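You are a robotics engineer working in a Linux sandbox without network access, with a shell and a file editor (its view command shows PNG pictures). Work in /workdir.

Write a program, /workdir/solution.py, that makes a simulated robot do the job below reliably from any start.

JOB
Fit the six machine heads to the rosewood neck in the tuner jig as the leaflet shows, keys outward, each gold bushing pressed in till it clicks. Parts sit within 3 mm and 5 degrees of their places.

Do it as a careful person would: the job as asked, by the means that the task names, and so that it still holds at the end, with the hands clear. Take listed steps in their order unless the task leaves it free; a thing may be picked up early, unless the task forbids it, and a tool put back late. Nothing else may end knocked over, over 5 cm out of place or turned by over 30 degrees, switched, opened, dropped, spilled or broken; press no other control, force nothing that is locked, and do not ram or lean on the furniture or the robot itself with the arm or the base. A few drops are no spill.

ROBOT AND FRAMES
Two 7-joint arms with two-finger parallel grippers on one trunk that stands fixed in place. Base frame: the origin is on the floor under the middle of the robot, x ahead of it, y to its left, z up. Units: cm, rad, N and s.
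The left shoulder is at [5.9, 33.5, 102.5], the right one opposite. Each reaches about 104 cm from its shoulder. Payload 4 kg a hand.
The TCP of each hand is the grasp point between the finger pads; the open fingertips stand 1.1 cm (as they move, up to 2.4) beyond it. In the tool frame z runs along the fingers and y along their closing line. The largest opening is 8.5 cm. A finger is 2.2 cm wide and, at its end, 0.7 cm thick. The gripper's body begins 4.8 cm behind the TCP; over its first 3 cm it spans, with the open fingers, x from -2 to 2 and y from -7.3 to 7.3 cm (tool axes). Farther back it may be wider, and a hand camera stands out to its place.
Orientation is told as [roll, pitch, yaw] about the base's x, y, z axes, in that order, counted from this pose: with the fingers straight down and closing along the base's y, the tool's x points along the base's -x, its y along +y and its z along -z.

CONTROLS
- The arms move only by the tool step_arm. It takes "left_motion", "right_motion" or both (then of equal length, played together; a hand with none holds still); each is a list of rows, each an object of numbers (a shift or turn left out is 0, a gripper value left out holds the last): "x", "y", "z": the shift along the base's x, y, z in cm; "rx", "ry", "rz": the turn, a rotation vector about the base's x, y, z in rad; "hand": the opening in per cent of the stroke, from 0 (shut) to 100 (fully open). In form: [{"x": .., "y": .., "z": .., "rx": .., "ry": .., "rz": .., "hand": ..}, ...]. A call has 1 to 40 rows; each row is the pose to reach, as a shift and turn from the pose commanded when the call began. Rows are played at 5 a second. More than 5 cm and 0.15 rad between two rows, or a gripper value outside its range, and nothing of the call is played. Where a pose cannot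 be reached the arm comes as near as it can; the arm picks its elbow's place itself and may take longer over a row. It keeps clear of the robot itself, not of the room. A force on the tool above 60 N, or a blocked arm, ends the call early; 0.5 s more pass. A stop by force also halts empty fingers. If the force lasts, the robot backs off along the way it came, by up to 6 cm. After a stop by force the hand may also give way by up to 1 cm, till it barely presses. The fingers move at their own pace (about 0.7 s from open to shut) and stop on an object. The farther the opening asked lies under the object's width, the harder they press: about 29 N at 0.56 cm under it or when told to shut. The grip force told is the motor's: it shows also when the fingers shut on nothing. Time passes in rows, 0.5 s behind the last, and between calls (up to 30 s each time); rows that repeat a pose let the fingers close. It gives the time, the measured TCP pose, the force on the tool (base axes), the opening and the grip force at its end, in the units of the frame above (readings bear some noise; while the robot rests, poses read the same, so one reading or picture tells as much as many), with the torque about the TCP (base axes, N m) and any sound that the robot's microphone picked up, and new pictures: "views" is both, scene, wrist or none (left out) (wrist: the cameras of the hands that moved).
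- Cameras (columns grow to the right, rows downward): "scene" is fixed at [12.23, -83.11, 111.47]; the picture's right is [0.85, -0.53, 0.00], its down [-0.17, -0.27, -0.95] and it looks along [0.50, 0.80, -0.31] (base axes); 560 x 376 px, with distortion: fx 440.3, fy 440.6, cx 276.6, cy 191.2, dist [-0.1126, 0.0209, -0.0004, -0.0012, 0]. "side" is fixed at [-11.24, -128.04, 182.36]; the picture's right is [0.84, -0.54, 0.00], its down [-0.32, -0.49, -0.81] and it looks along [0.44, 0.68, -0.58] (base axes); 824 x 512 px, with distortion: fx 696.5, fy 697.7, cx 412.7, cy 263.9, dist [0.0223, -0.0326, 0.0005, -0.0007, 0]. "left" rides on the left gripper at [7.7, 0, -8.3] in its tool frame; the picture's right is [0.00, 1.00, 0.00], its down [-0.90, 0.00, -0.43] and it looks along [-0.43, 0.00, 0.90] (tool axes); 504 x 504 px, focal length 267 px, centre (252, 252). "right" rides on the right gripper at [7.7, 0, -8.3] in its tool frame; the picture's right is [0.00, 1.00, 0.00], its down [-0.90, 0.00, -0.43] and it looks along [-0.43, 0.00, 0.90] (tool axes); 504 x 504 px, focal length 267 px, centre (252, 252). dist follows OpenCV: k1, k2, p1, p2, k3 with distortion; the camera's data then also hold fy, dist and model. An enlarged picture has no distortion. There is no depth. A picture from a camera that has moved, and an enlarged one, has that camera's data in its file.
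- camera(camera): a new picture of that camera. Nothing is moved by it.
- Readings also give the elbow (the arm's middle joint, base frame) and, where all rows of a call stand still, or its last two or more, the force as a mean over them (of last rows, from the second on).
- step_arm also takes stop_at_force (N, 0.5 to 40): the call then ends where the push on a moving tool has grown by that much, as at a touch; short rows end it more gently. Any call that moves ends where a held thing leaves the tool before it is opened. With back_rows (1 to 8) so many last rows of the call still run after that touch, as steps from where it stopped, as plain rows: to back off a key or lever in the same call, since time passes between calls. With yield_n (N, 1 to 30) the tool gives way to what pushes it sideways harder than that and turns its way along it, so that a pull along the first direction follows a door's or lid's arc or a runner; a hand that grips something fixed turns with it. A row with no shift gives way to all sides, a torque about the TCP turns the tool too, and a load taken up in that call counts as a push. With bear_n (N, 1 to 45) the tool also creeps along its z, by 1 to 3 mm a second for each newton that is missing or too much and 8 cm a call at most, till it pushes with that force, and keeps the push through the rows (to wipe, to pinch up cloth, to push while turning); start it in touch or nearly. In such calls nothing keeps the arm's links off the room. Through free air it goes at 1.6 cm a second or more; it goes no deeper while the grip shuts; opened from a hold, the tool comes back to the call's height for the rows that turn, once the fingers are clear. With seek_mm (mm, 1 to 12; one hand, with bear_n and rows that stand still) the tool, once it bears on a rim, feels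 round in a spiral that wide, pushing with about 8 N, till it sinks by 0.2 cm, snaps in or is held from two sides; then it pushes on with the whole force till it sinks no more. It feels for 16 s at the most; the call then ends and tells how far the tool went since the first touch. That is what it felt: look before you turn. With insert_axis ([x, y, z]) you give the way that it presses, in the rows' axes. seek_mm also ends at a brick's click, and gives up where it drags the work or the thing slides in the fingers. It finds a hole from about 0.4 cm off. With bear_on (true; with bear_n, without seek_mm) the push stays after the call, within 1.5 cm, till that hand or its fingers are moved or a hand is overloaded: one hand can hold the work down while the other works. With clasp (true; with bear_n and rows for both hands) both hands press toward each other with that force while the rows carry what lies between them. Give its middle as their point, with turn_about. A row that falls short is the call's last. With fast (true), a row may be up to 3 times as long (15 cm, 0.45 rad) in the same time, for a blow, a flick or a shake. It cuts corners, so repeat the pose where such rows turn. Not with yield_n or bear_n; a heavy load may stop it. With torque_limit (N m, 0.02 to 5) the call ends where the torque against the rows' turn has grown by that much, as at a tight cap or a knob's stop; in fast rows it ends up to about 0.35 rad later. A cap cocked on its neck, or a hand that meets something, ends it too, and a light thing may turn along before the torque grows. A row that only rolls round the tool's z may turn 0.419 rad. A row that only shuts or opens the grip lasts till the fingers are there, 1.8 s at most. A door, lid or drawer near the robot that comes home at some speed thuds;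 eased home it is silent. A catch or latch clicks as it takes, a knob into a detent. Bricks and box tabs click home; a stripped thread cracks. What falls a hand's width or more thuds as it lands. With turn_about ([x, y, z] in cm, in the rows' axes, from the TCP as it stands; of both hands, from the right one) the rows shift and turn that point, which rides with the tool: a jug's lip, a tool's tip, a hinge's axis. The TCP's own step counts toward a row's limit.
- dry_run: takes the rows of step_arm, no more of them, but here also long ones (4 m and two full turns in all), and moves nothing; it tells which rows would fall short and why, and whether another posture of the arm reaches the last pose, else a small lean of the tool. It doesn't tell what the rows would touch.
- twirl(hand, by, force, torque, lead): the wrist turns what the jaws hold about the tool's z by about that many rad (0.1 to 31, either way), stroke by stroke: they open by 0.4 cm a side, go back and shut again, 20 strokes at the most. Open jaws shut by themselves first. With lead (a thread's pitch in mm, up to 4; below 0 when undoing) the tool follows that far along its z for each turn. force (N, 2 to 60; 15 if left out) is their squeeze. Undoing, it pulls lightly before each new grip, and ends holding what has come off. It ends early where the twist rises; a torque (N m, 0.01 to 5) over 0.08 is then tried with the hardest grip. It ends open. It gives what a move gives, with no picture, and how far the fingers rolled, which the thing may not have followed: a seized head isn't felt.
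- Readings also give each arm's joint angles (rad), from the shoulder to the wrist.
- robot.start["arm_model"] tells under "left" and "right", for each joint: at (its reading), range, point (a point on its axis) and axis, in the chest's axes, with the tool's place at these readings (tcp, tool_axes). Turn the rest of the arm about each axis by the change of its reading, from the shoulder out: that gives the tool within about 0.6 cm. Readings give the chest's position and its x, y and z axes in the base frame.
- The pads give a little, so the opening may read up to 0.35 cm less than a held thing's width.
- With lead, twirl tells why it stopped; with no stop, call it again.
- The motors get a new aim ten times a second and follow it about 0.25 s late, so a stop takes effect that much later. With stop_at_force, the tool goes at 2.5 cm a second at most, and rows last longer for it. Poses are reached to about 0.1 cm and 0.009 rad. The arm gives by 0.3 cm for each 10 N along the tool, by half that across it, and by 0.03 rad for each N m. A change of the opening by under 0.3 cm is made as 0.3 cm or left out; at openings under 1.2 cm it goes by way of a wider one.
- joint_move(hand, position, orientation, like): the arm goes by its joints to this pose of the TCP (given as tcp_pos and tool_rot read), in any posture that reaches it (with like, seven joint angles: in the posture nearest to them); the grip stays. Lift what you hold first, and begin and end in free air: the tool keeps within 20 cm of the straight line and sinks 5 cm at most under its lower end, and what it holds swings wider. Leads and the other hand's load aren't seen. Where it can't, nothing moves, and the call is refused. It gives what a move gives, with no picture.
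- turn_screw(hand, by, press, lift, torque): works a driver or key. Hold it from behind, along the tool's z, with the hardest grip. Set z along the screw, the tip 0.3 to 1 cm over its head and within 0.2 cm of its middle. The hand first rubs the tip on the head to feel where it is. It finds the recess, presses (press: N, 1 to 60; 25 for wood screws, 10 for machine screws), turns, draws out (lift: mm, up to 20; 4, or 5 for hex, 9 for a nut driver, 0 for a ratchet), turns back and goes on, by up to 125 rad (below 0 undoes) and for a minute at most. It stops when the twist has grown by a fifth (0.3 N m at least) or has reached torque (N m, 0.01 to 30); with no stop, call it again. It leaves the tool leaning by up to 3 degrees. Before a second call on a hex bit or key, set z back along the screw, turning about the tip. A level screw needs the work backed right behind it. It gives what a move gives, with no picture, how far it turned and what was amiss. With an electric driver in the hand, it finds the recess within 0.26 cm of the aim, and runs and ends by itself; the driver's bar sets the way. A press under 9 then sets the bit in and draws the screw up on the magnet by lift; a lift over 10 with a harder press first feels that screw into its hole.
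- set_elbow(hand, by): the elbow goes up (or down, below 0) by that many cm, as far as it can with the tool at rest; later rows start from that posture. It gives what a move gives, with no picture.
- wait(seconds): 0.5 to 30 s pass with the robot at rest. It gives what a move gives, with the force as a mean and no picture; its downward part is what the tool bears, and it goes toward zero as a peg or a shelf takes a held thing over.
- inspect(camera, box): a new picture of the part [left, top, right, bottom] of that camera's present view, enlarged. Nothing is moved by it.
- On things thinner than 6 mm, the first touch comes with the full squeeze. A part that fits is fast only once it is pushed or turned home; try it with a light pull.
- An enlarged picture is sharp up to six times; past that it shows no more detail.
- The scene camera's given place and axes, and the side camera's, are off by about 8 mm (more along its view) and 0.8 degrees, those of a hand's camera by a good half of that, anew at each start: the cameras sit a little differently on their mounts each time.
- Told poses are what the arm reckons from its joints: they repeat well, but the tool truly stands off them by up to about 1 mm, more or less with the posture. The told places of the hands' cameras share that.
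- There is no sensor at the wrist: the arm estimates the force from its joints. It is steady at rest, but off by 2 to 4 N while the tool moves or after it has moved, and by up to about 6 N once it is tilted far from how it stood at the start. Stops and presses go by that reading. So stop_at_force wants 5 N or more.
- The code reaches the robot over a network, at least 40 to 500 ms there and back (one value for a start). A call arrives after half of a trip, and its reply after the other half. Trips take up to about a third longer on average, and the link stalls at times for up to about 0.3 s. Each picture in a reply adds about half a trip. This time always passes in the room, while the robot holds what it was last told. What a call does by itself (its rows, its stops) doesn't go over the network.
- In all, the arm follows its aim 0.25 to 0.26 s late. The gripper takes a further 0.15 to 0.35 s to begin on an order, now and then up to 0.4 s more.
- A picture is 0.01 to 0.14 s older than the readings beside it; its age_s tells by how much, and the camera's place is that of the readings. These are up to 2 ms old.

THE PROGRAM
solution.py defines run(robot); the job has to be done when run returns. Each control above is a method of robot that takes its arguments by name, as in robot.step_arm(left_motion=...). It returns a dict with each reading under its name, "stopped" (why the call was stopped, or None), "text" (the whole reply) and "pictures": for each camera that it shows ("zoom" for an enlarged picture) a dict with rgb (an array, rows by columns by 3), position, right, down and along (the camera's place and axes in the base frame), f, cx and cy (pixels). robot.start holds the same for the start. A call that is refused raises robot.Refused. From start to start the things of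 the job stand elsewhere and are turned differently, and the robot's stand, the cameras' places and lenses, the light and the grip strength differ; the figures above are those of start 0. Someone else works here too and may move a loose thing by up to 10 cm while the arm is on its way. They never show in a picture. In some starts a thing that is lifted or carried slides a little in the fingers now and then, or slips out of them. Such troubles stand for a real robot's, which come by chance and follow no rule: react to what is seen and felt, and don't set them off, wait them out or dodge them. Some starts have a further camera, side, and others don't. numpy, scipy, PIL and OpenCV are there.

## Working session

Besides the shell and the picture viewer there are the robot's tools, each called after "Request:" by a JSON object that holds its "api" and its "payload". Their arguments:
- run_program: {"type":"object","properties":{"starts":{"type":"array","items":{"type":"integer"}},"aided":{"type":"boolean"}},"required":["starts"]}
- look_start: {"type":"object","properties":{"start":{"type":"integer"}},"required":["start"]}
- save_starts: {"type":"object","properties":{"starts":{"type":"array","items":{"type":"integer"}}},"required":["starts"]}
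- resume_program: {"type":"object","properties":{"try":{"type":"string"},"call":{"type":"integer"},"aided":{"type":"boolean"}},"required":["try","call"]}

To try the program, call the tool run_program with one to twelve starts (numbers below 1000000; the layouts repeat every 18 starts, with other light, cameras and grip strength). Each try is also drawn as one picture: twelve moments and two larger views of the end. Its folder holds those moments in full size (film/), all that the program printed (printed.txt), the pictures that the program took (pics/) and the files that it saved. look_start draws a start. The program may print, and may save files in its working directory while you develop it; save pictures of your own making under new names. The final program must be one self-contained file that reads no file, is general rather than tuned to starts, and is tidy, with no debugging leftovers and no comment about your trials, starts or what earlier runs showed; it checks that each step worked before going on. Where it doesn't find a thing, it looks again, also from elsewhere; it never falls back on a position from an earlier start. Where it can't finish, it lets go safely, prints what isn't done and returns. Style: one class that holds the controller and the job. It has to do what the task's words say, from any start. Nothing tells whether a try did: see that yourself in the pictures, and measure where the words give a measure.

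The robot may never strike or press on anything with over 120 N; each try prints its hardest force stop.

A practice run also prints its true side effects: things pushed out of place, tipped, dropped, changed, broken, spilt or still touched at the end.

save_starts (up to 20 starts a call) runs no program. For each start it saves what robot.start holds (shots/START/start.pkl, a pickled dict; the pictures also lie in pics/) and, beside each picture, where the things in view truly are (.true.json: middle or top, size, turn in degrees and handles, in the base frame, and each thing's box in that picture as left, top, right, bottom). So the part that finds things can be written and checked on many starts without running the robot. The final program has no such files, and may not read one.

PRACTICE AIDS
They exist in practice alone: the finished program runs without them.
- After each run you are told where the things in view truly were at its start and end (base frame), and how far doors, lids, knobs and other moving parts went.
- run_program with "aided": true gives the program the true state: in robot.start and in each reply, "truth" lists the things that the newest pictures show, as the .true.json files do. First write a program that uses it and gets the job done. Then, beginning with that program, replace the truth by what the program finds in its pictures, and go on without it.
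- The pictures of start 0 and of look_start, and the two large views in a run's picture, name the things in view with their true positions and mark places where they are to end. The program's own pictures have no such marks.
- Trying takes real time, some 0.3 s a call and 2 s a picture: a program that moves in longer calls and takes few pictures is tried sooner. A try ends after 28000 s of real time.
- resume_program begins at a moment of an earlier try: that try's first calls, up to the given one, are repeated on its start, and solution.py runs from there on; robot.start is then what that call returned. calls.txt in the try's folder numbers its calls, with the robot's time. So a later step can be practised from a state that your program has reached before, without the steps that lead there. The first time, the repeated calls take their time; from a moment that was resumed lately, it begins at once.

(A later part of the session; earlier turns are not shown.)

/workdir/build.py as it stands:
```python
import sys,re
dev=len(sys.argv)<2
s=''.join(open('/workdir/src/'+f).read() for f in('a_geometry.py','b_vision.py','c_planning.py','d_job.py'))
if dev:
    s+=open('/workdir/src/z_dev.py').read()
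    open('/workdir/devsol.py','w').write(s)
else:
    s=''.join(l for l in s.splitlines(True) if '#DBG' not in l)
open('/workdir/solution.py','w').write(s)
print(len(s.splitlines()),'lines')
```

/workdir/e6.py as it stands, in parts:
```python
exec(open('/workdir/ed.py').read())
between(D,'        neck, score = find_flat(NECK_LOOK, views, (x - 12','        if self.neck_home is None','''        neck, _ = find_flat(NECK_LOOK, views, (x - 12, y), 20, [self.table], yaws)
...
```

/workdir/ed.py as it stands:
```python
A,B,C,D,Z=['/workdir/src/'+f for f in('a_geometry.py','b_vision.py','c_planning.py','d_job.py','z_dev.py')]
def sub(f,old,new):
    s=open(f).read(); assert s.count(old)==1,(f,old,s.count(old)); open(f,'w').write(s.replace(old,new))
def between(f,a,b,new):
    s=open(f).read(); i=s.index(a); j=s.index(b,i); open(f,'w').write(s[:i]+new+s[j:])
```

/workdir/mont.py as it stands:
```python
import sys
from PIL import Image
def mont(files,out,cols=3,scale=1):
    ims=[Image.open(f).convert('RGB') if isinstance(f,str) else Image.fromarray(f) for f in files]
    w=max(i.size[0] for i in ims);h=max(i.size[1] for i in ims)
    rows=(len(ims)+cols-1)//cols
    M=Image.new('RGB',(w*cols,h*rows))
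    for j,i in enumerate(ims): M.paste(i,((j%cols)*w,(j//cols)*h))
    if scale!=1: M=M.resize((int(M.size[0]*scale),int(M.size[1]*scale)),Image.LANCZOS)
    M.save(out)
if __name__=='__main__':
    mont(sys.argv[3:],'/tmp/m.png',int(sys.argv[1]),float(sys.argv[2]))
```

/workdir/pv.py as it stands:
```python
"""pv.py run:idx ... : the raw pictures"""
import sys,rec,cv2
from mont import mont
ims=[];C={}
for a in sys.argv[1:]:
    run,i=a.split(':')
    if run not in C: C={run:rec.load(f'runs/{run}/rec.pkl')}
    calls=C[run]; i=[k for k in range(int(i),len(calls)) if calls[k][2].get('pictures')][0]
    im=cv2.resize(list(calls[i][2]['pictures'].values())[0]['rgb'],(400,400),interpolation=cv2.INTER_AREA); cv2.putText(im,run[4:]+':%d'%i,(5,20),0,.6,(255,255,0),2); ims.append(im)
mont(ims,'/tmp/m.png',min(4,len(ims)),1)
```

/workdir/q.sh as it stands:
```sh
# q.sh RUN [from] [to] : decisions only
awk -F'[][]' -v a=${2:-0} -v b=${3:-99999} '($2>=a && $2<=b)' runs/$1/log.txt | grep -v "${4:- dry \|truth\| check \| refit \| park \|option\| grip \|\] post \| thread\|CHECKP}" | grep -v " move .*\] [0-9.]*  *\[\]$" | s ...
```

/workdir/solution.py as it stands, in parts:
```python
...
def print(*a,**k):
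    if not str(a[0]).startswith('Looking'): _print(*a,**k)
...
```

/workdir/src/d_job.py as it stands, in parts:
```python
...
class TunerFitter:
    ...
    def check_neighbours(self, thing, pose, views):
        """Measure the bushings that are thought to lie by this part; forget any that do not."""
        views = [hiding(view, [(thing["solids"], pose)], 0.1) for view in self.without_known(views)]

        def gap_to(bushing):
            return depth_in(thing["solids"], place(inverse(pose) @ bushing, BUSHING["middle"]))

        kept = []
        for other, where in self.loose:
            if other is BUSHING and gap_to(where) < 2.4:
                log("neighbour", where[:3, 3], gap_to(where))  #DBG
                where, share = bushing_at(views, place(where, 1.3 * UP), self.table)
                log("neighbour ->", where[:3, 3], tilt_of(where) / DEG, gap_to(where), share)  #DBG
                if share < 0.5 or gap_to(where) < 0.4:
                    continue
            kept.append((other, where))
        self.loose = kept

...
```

View /tmp/m.png

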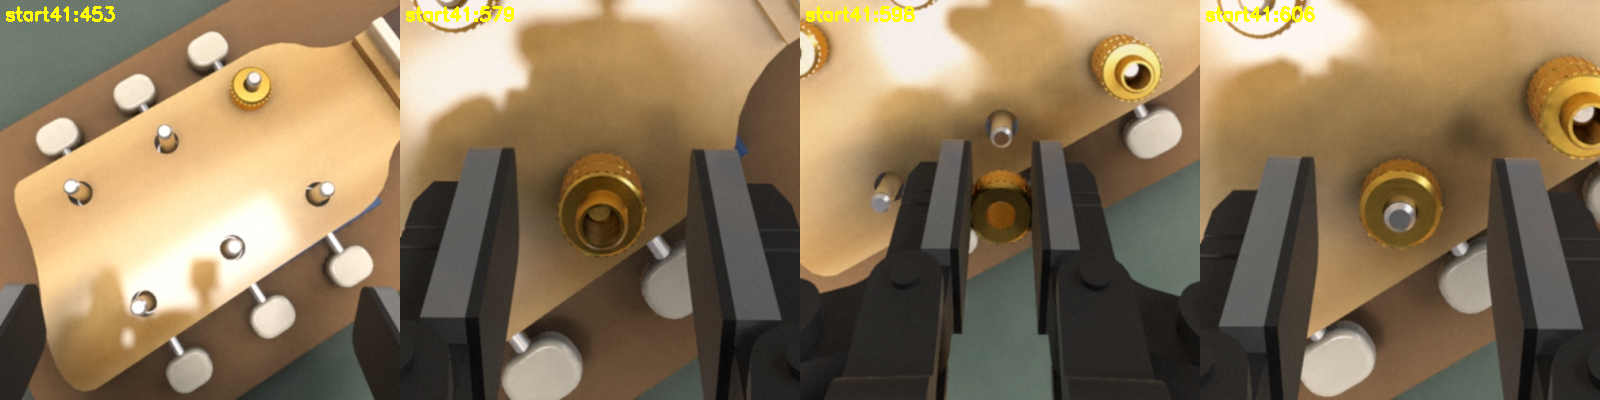

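```bash
cd /workdir && python3 pv.py 028_start41:543 028_start41:550 028_start41:559 028_start41:571; bash q.sh 028_start41 541 557 " dry \|option\|move" | head; cat sh3.py; python3 sh3.py 028_start41 | tail -8 | cut -c1-150
```

```text
[541] CHECKPOINT [0, 1, 2, 3, 4, 5] True [0, 1, 2]
[547] examined bushing [73.73 5.68 74.76] 92.61 -20.16 0.68
[547] neighbour [73.51 5.22 73.54] -0.07
[547] neighbour -> [73.79 5.03 74.95] 92.93 0.25 0.52
[550] hover [-0.02 -0.01 0. ] 0.57
[552] grip left 0 1.48 None [-1.2, -1.5, 0.1] []
[554] held [-0.25 0. 1.94] [0. 0.01 0.06] [ 0.23 -0.02 -0. ] 0.54
[556] grip left 2.68 2.71 None [0.1, -3.1, 1.9] []
[557] CHECKPOINT [0, 1, 2, 3, 4, 5] True [0, 1, 2]
import sys,pickle
for run in sys.argv[1:]:
    f=open(f'runs/{run}/rec.pkl','rb'); i=-1; last=None; lasti=None
    while True:
        try: n,kw,r=pickle.load(f)
        except EOFError: break
        i+=1
        for t in r.get('truth') or []:
            if 'shirt' in t['name']:
                c=t.get('centre') or t.get('middle')
                if c!=last: print(run,'seen unchanged at',lasti,'now',i,c)
                last=c; lasti=i
```

View /tmp/m.png

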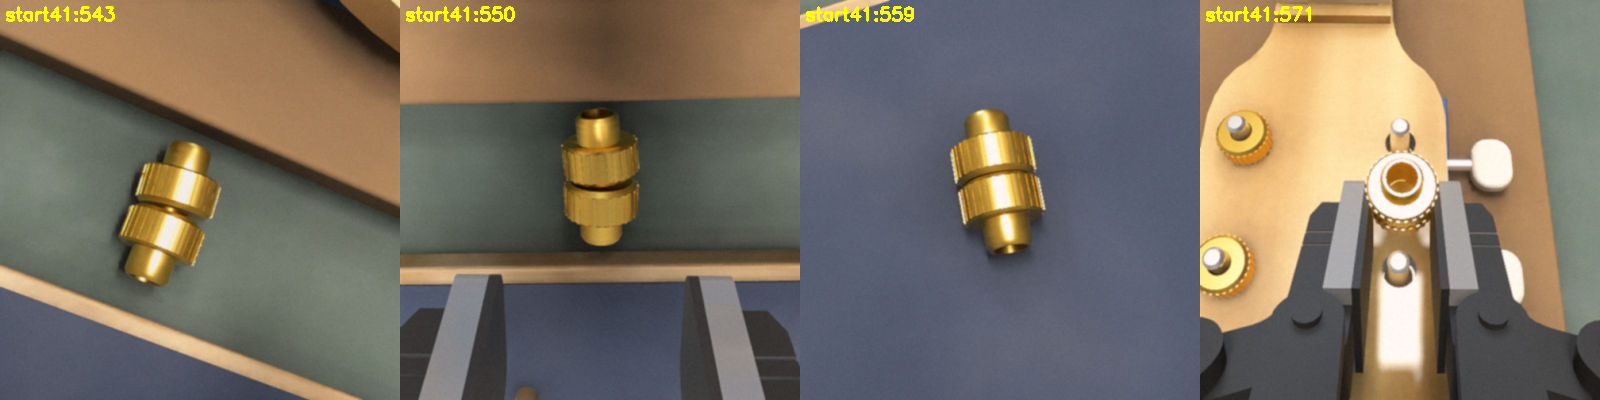

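```bash
cd /workdir && python3 - <<'E'
exec(open('/workdir/ed.py').read())
sub(D,'if share < 0.5 or gap_to(where) < 0.4:','if share < 0.48 or gap_to(where) < 0.1:')
E
grep -h "neighbour ->" runs/028*/log.txt | sed 's/  */ /g' | cut -c1-90; bash q.sh 028_start40 280 300 " dry \|option\|move" | head -24;  bash q.sh 028_start46 316 340 " dry \|option\|move" | head -24; python3 pv.py 028_start40:288 028_start40:297 028_start46:326 028_start46:335
```

```text
[261] neighbour -> [72.32 10.21 73.97] 0.00 1.08 0.82
[343] neighbour -> [80.36 18.94 74.92] 0.00 2.12 0.82
[440] neighbour -> [73.59 9.43 76.78] 180.00 -0.22 0.23
[475] neighbour -> [82.22 20.5 75.22] 85.77 -0.21 0.62
[547] neighbour -> [73.79 5.03 74.95] 92.93 0.25 0.52
[479] neighbour -> [79.49 22.68 75.53] 102.18 0.18 0.33
[264] neighbour -> [64.42 36.11 75.64] 84.04 1.17 0.67
[249] neighbour -> [60.14 13.86 73.95] 0.01 1.56 0.82
[455] neighbour -> [80.96 30.92 75. ] 32.74 -0.31 0.50
[281] grip left 0 0.59 None [-0.8, -0.3, 0.0] []
[285] held [-0.44 0. 2.13] [ 0. 0.05 -0.02] [ 0.23 -0.01 -4.66] 0.62
[286] refit jig [ 0.07 0.09 -0. ] -0.14 0.98
[287] seat 0 [-0.07 -0.01 0.35]
[289] held [-0.49 0. 2.17] [ 0.01 -0.06 0. ] [ 0.06 -0.01 -2.37] 0.65
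[290] refit jig [ 0.03 -0.02 0. ] -0.14 0.99
[291] seat 0 [-0.02 -0.06 0.37]
[293] held [-0.53 0.01 2.2 ] [ 0.01 -0.05 -0. ] [ 0.09 0. -0.57] 0.64
[294] refit jig [-0.01 -0.01 0. ] -0.06 0.98
[295] seat 1 [ 0.01 -0.04 0.42]
[297] held [-0.54 0. 2.21] [ 0. -0.01 0. ] [ 0.1 0.02 -0.69] 0.69
[298] refit jig [-0.08 0.13 -0. ] -0.03 0.99
[299] seat 1 [ 0.06 -0.07 0.41]
[317] hover [-0. 0.04 -0. ] 0.62
[319] grip left 0 0.60 None [1.8, 0.8, 1.1] []
[323] held [-0.63 0. 2.27] [ 0. -0.09 0. ] [ 0.1 -0. -1.55] 0.60
[324] refit jig [ 0.02 0.02 -0. ] 0.57 0.98
[325] seat 0 [-0.01 0. 0.4 ]
[327] held [-0.65 0. 2.28] [ 0. -0.02 -0.01] [ 0.12 -0. -0.1 ] 0.59
[328] refit jig [ 0.06 -0.03 0. ] 0.80 0.98
[329] seat 0 [-0.02 0.02 0.41]
[331] held [-0.66 0.01 2.29] [ 0. -0.02 -0.01] [0.13 0. 0.01] 0.62
[332] refit jig [-0.02 0.02 0. ] 0.83 0.97
[333] seat 1 [ 0.1 -0. 0.47]
[335] held [-0.69 0.01 2.3 ] [ 0. -0.03 -0. ] [ 0.12 0. -0.58] 0.57
[336] refit jig [ 0.01 -0. 0. ] 0.82 0.98
[337] seat 1 [0.03 0.05 0.38]
[339] held [-0.68 0.01 2.31] [ 0. 0. -0.01] [ 0.15 0.01 -0.1 ] 0.58
[340] refit jig [0.01 0.02 0. ] 0.76 0.96
```

View /tmp/m.png

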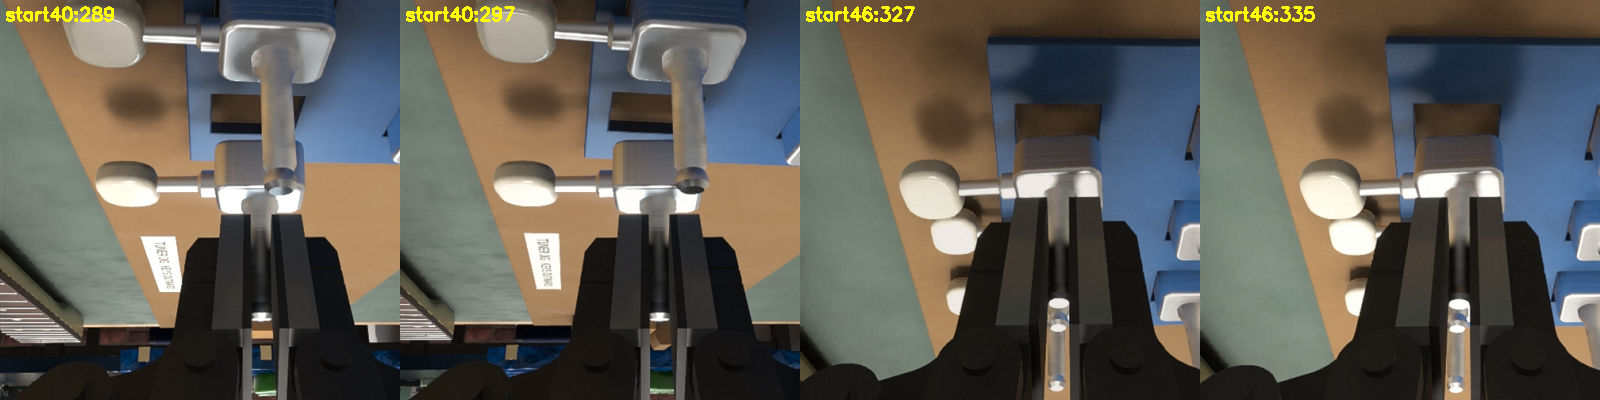

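```bash
cd /workdir && cp -r src src_v6 && python3 build.py final && awk 'length>100 {print FILENAME": "FNR": "length": "$0}' solution.py; python3 - <<'E'
import ast,re,builtins
s=open('/workdir/solution.py').read()
t=ast.parse(s); ns={}; exec(compile(s,'solution','exec'),ns)
bound=set(dir(builtins))|set(ns)
for n in ast.walk(t):
    if isinstance(n,ast.Name) and isinstance(n.ctx,ast.Store): bound.add(n.id)
    if isinstance(n,ast.arg): bound.add(n.arg)
    if isinstance(n,(ast.FunctionDef,)): bound.add(n.name)
    if isinstance(n,ast.ExceptHandler) and n.name: bound.add(n.name)
print('unbound',{n.id for n in ast.walk(t) if isinstance(n,ast.Name) and n.id not in bound})
print('classes',[n.name for n in ast.walk(t) if isinstance(n,ast.ClassDef)])
print(re.findall(r'(?<!np\.)\blog\(|truth|checkpoint|restore|DBG|open\(|pickle|trial|start \d',s))
for f in ast.walk(t):
    if isinstance(f,ast.FunctionDef):
        st={n.id for n in ast.walk(f) if isinstance(n,ast.Name) and isinstance(n.ctx,ast.Store)}|{a.arg for a in f.args.args}
        ld={n.id for n in ast.walk(f) if isinstance(n,ast.Name) and isinstance(n.ctx,ast.Load)}
        if st-ld-{'_','self'}: print('unused local',f.name,st-ld-{'_','self'})
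E
grep -n "#" solution.py | grep -v "# ----" | cut -c1-130; cp solution.py final_029.py
```

```text
1718 lines
unbound set()
classes ['TunerFitter']
[]
85:# A model has edges (rows of centre, tangent, outward direction and rounding radius) and solids
86:# (rows of centre, half size and the radius of the upright corners). A small part also has a middle
87:# and is held by a round stretch of its z axis, of some width and span; the fingers have to keep
88:# off its other solids.
144:# A machine head: the origin is under its post, z runs up the post and x out along the key.
159:# A bushing: the origin is at its narrow end, z runs toward its knurled collar.
171:# The jig: the origin is amid the pockets at their floors' height, y points away from the heel.
181:# The neck: the origin is amid the holes on the headstock's back, the axes are the jig's.
189:# What still shows of the six heads when the neck lies on them, in the jig's frame.
195:# The board that the parts come on: the origin is in the middle of its top, the pegs toward x.
202:# Beyond the board lie things that are not looked at, and the hand had better not lean over them.
323:# A view holds a picture with its lens, the camera's pose and the pixels that nothing hides.
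325:# How far a fit may move a thing: along three axes, then about them.
469:# How the flat things look from above: the measure, the extent, the height of the face over the
470:# model's origin, and the polygons to paint with their values.
750:# Shifts of the fingers in the plane of their pads, from where the middle of their end is at the
751:# middle of the stretch to be held.
963:# Where a part is offered, one try after the other, till it goes in: offsets in the jig's frame.
```

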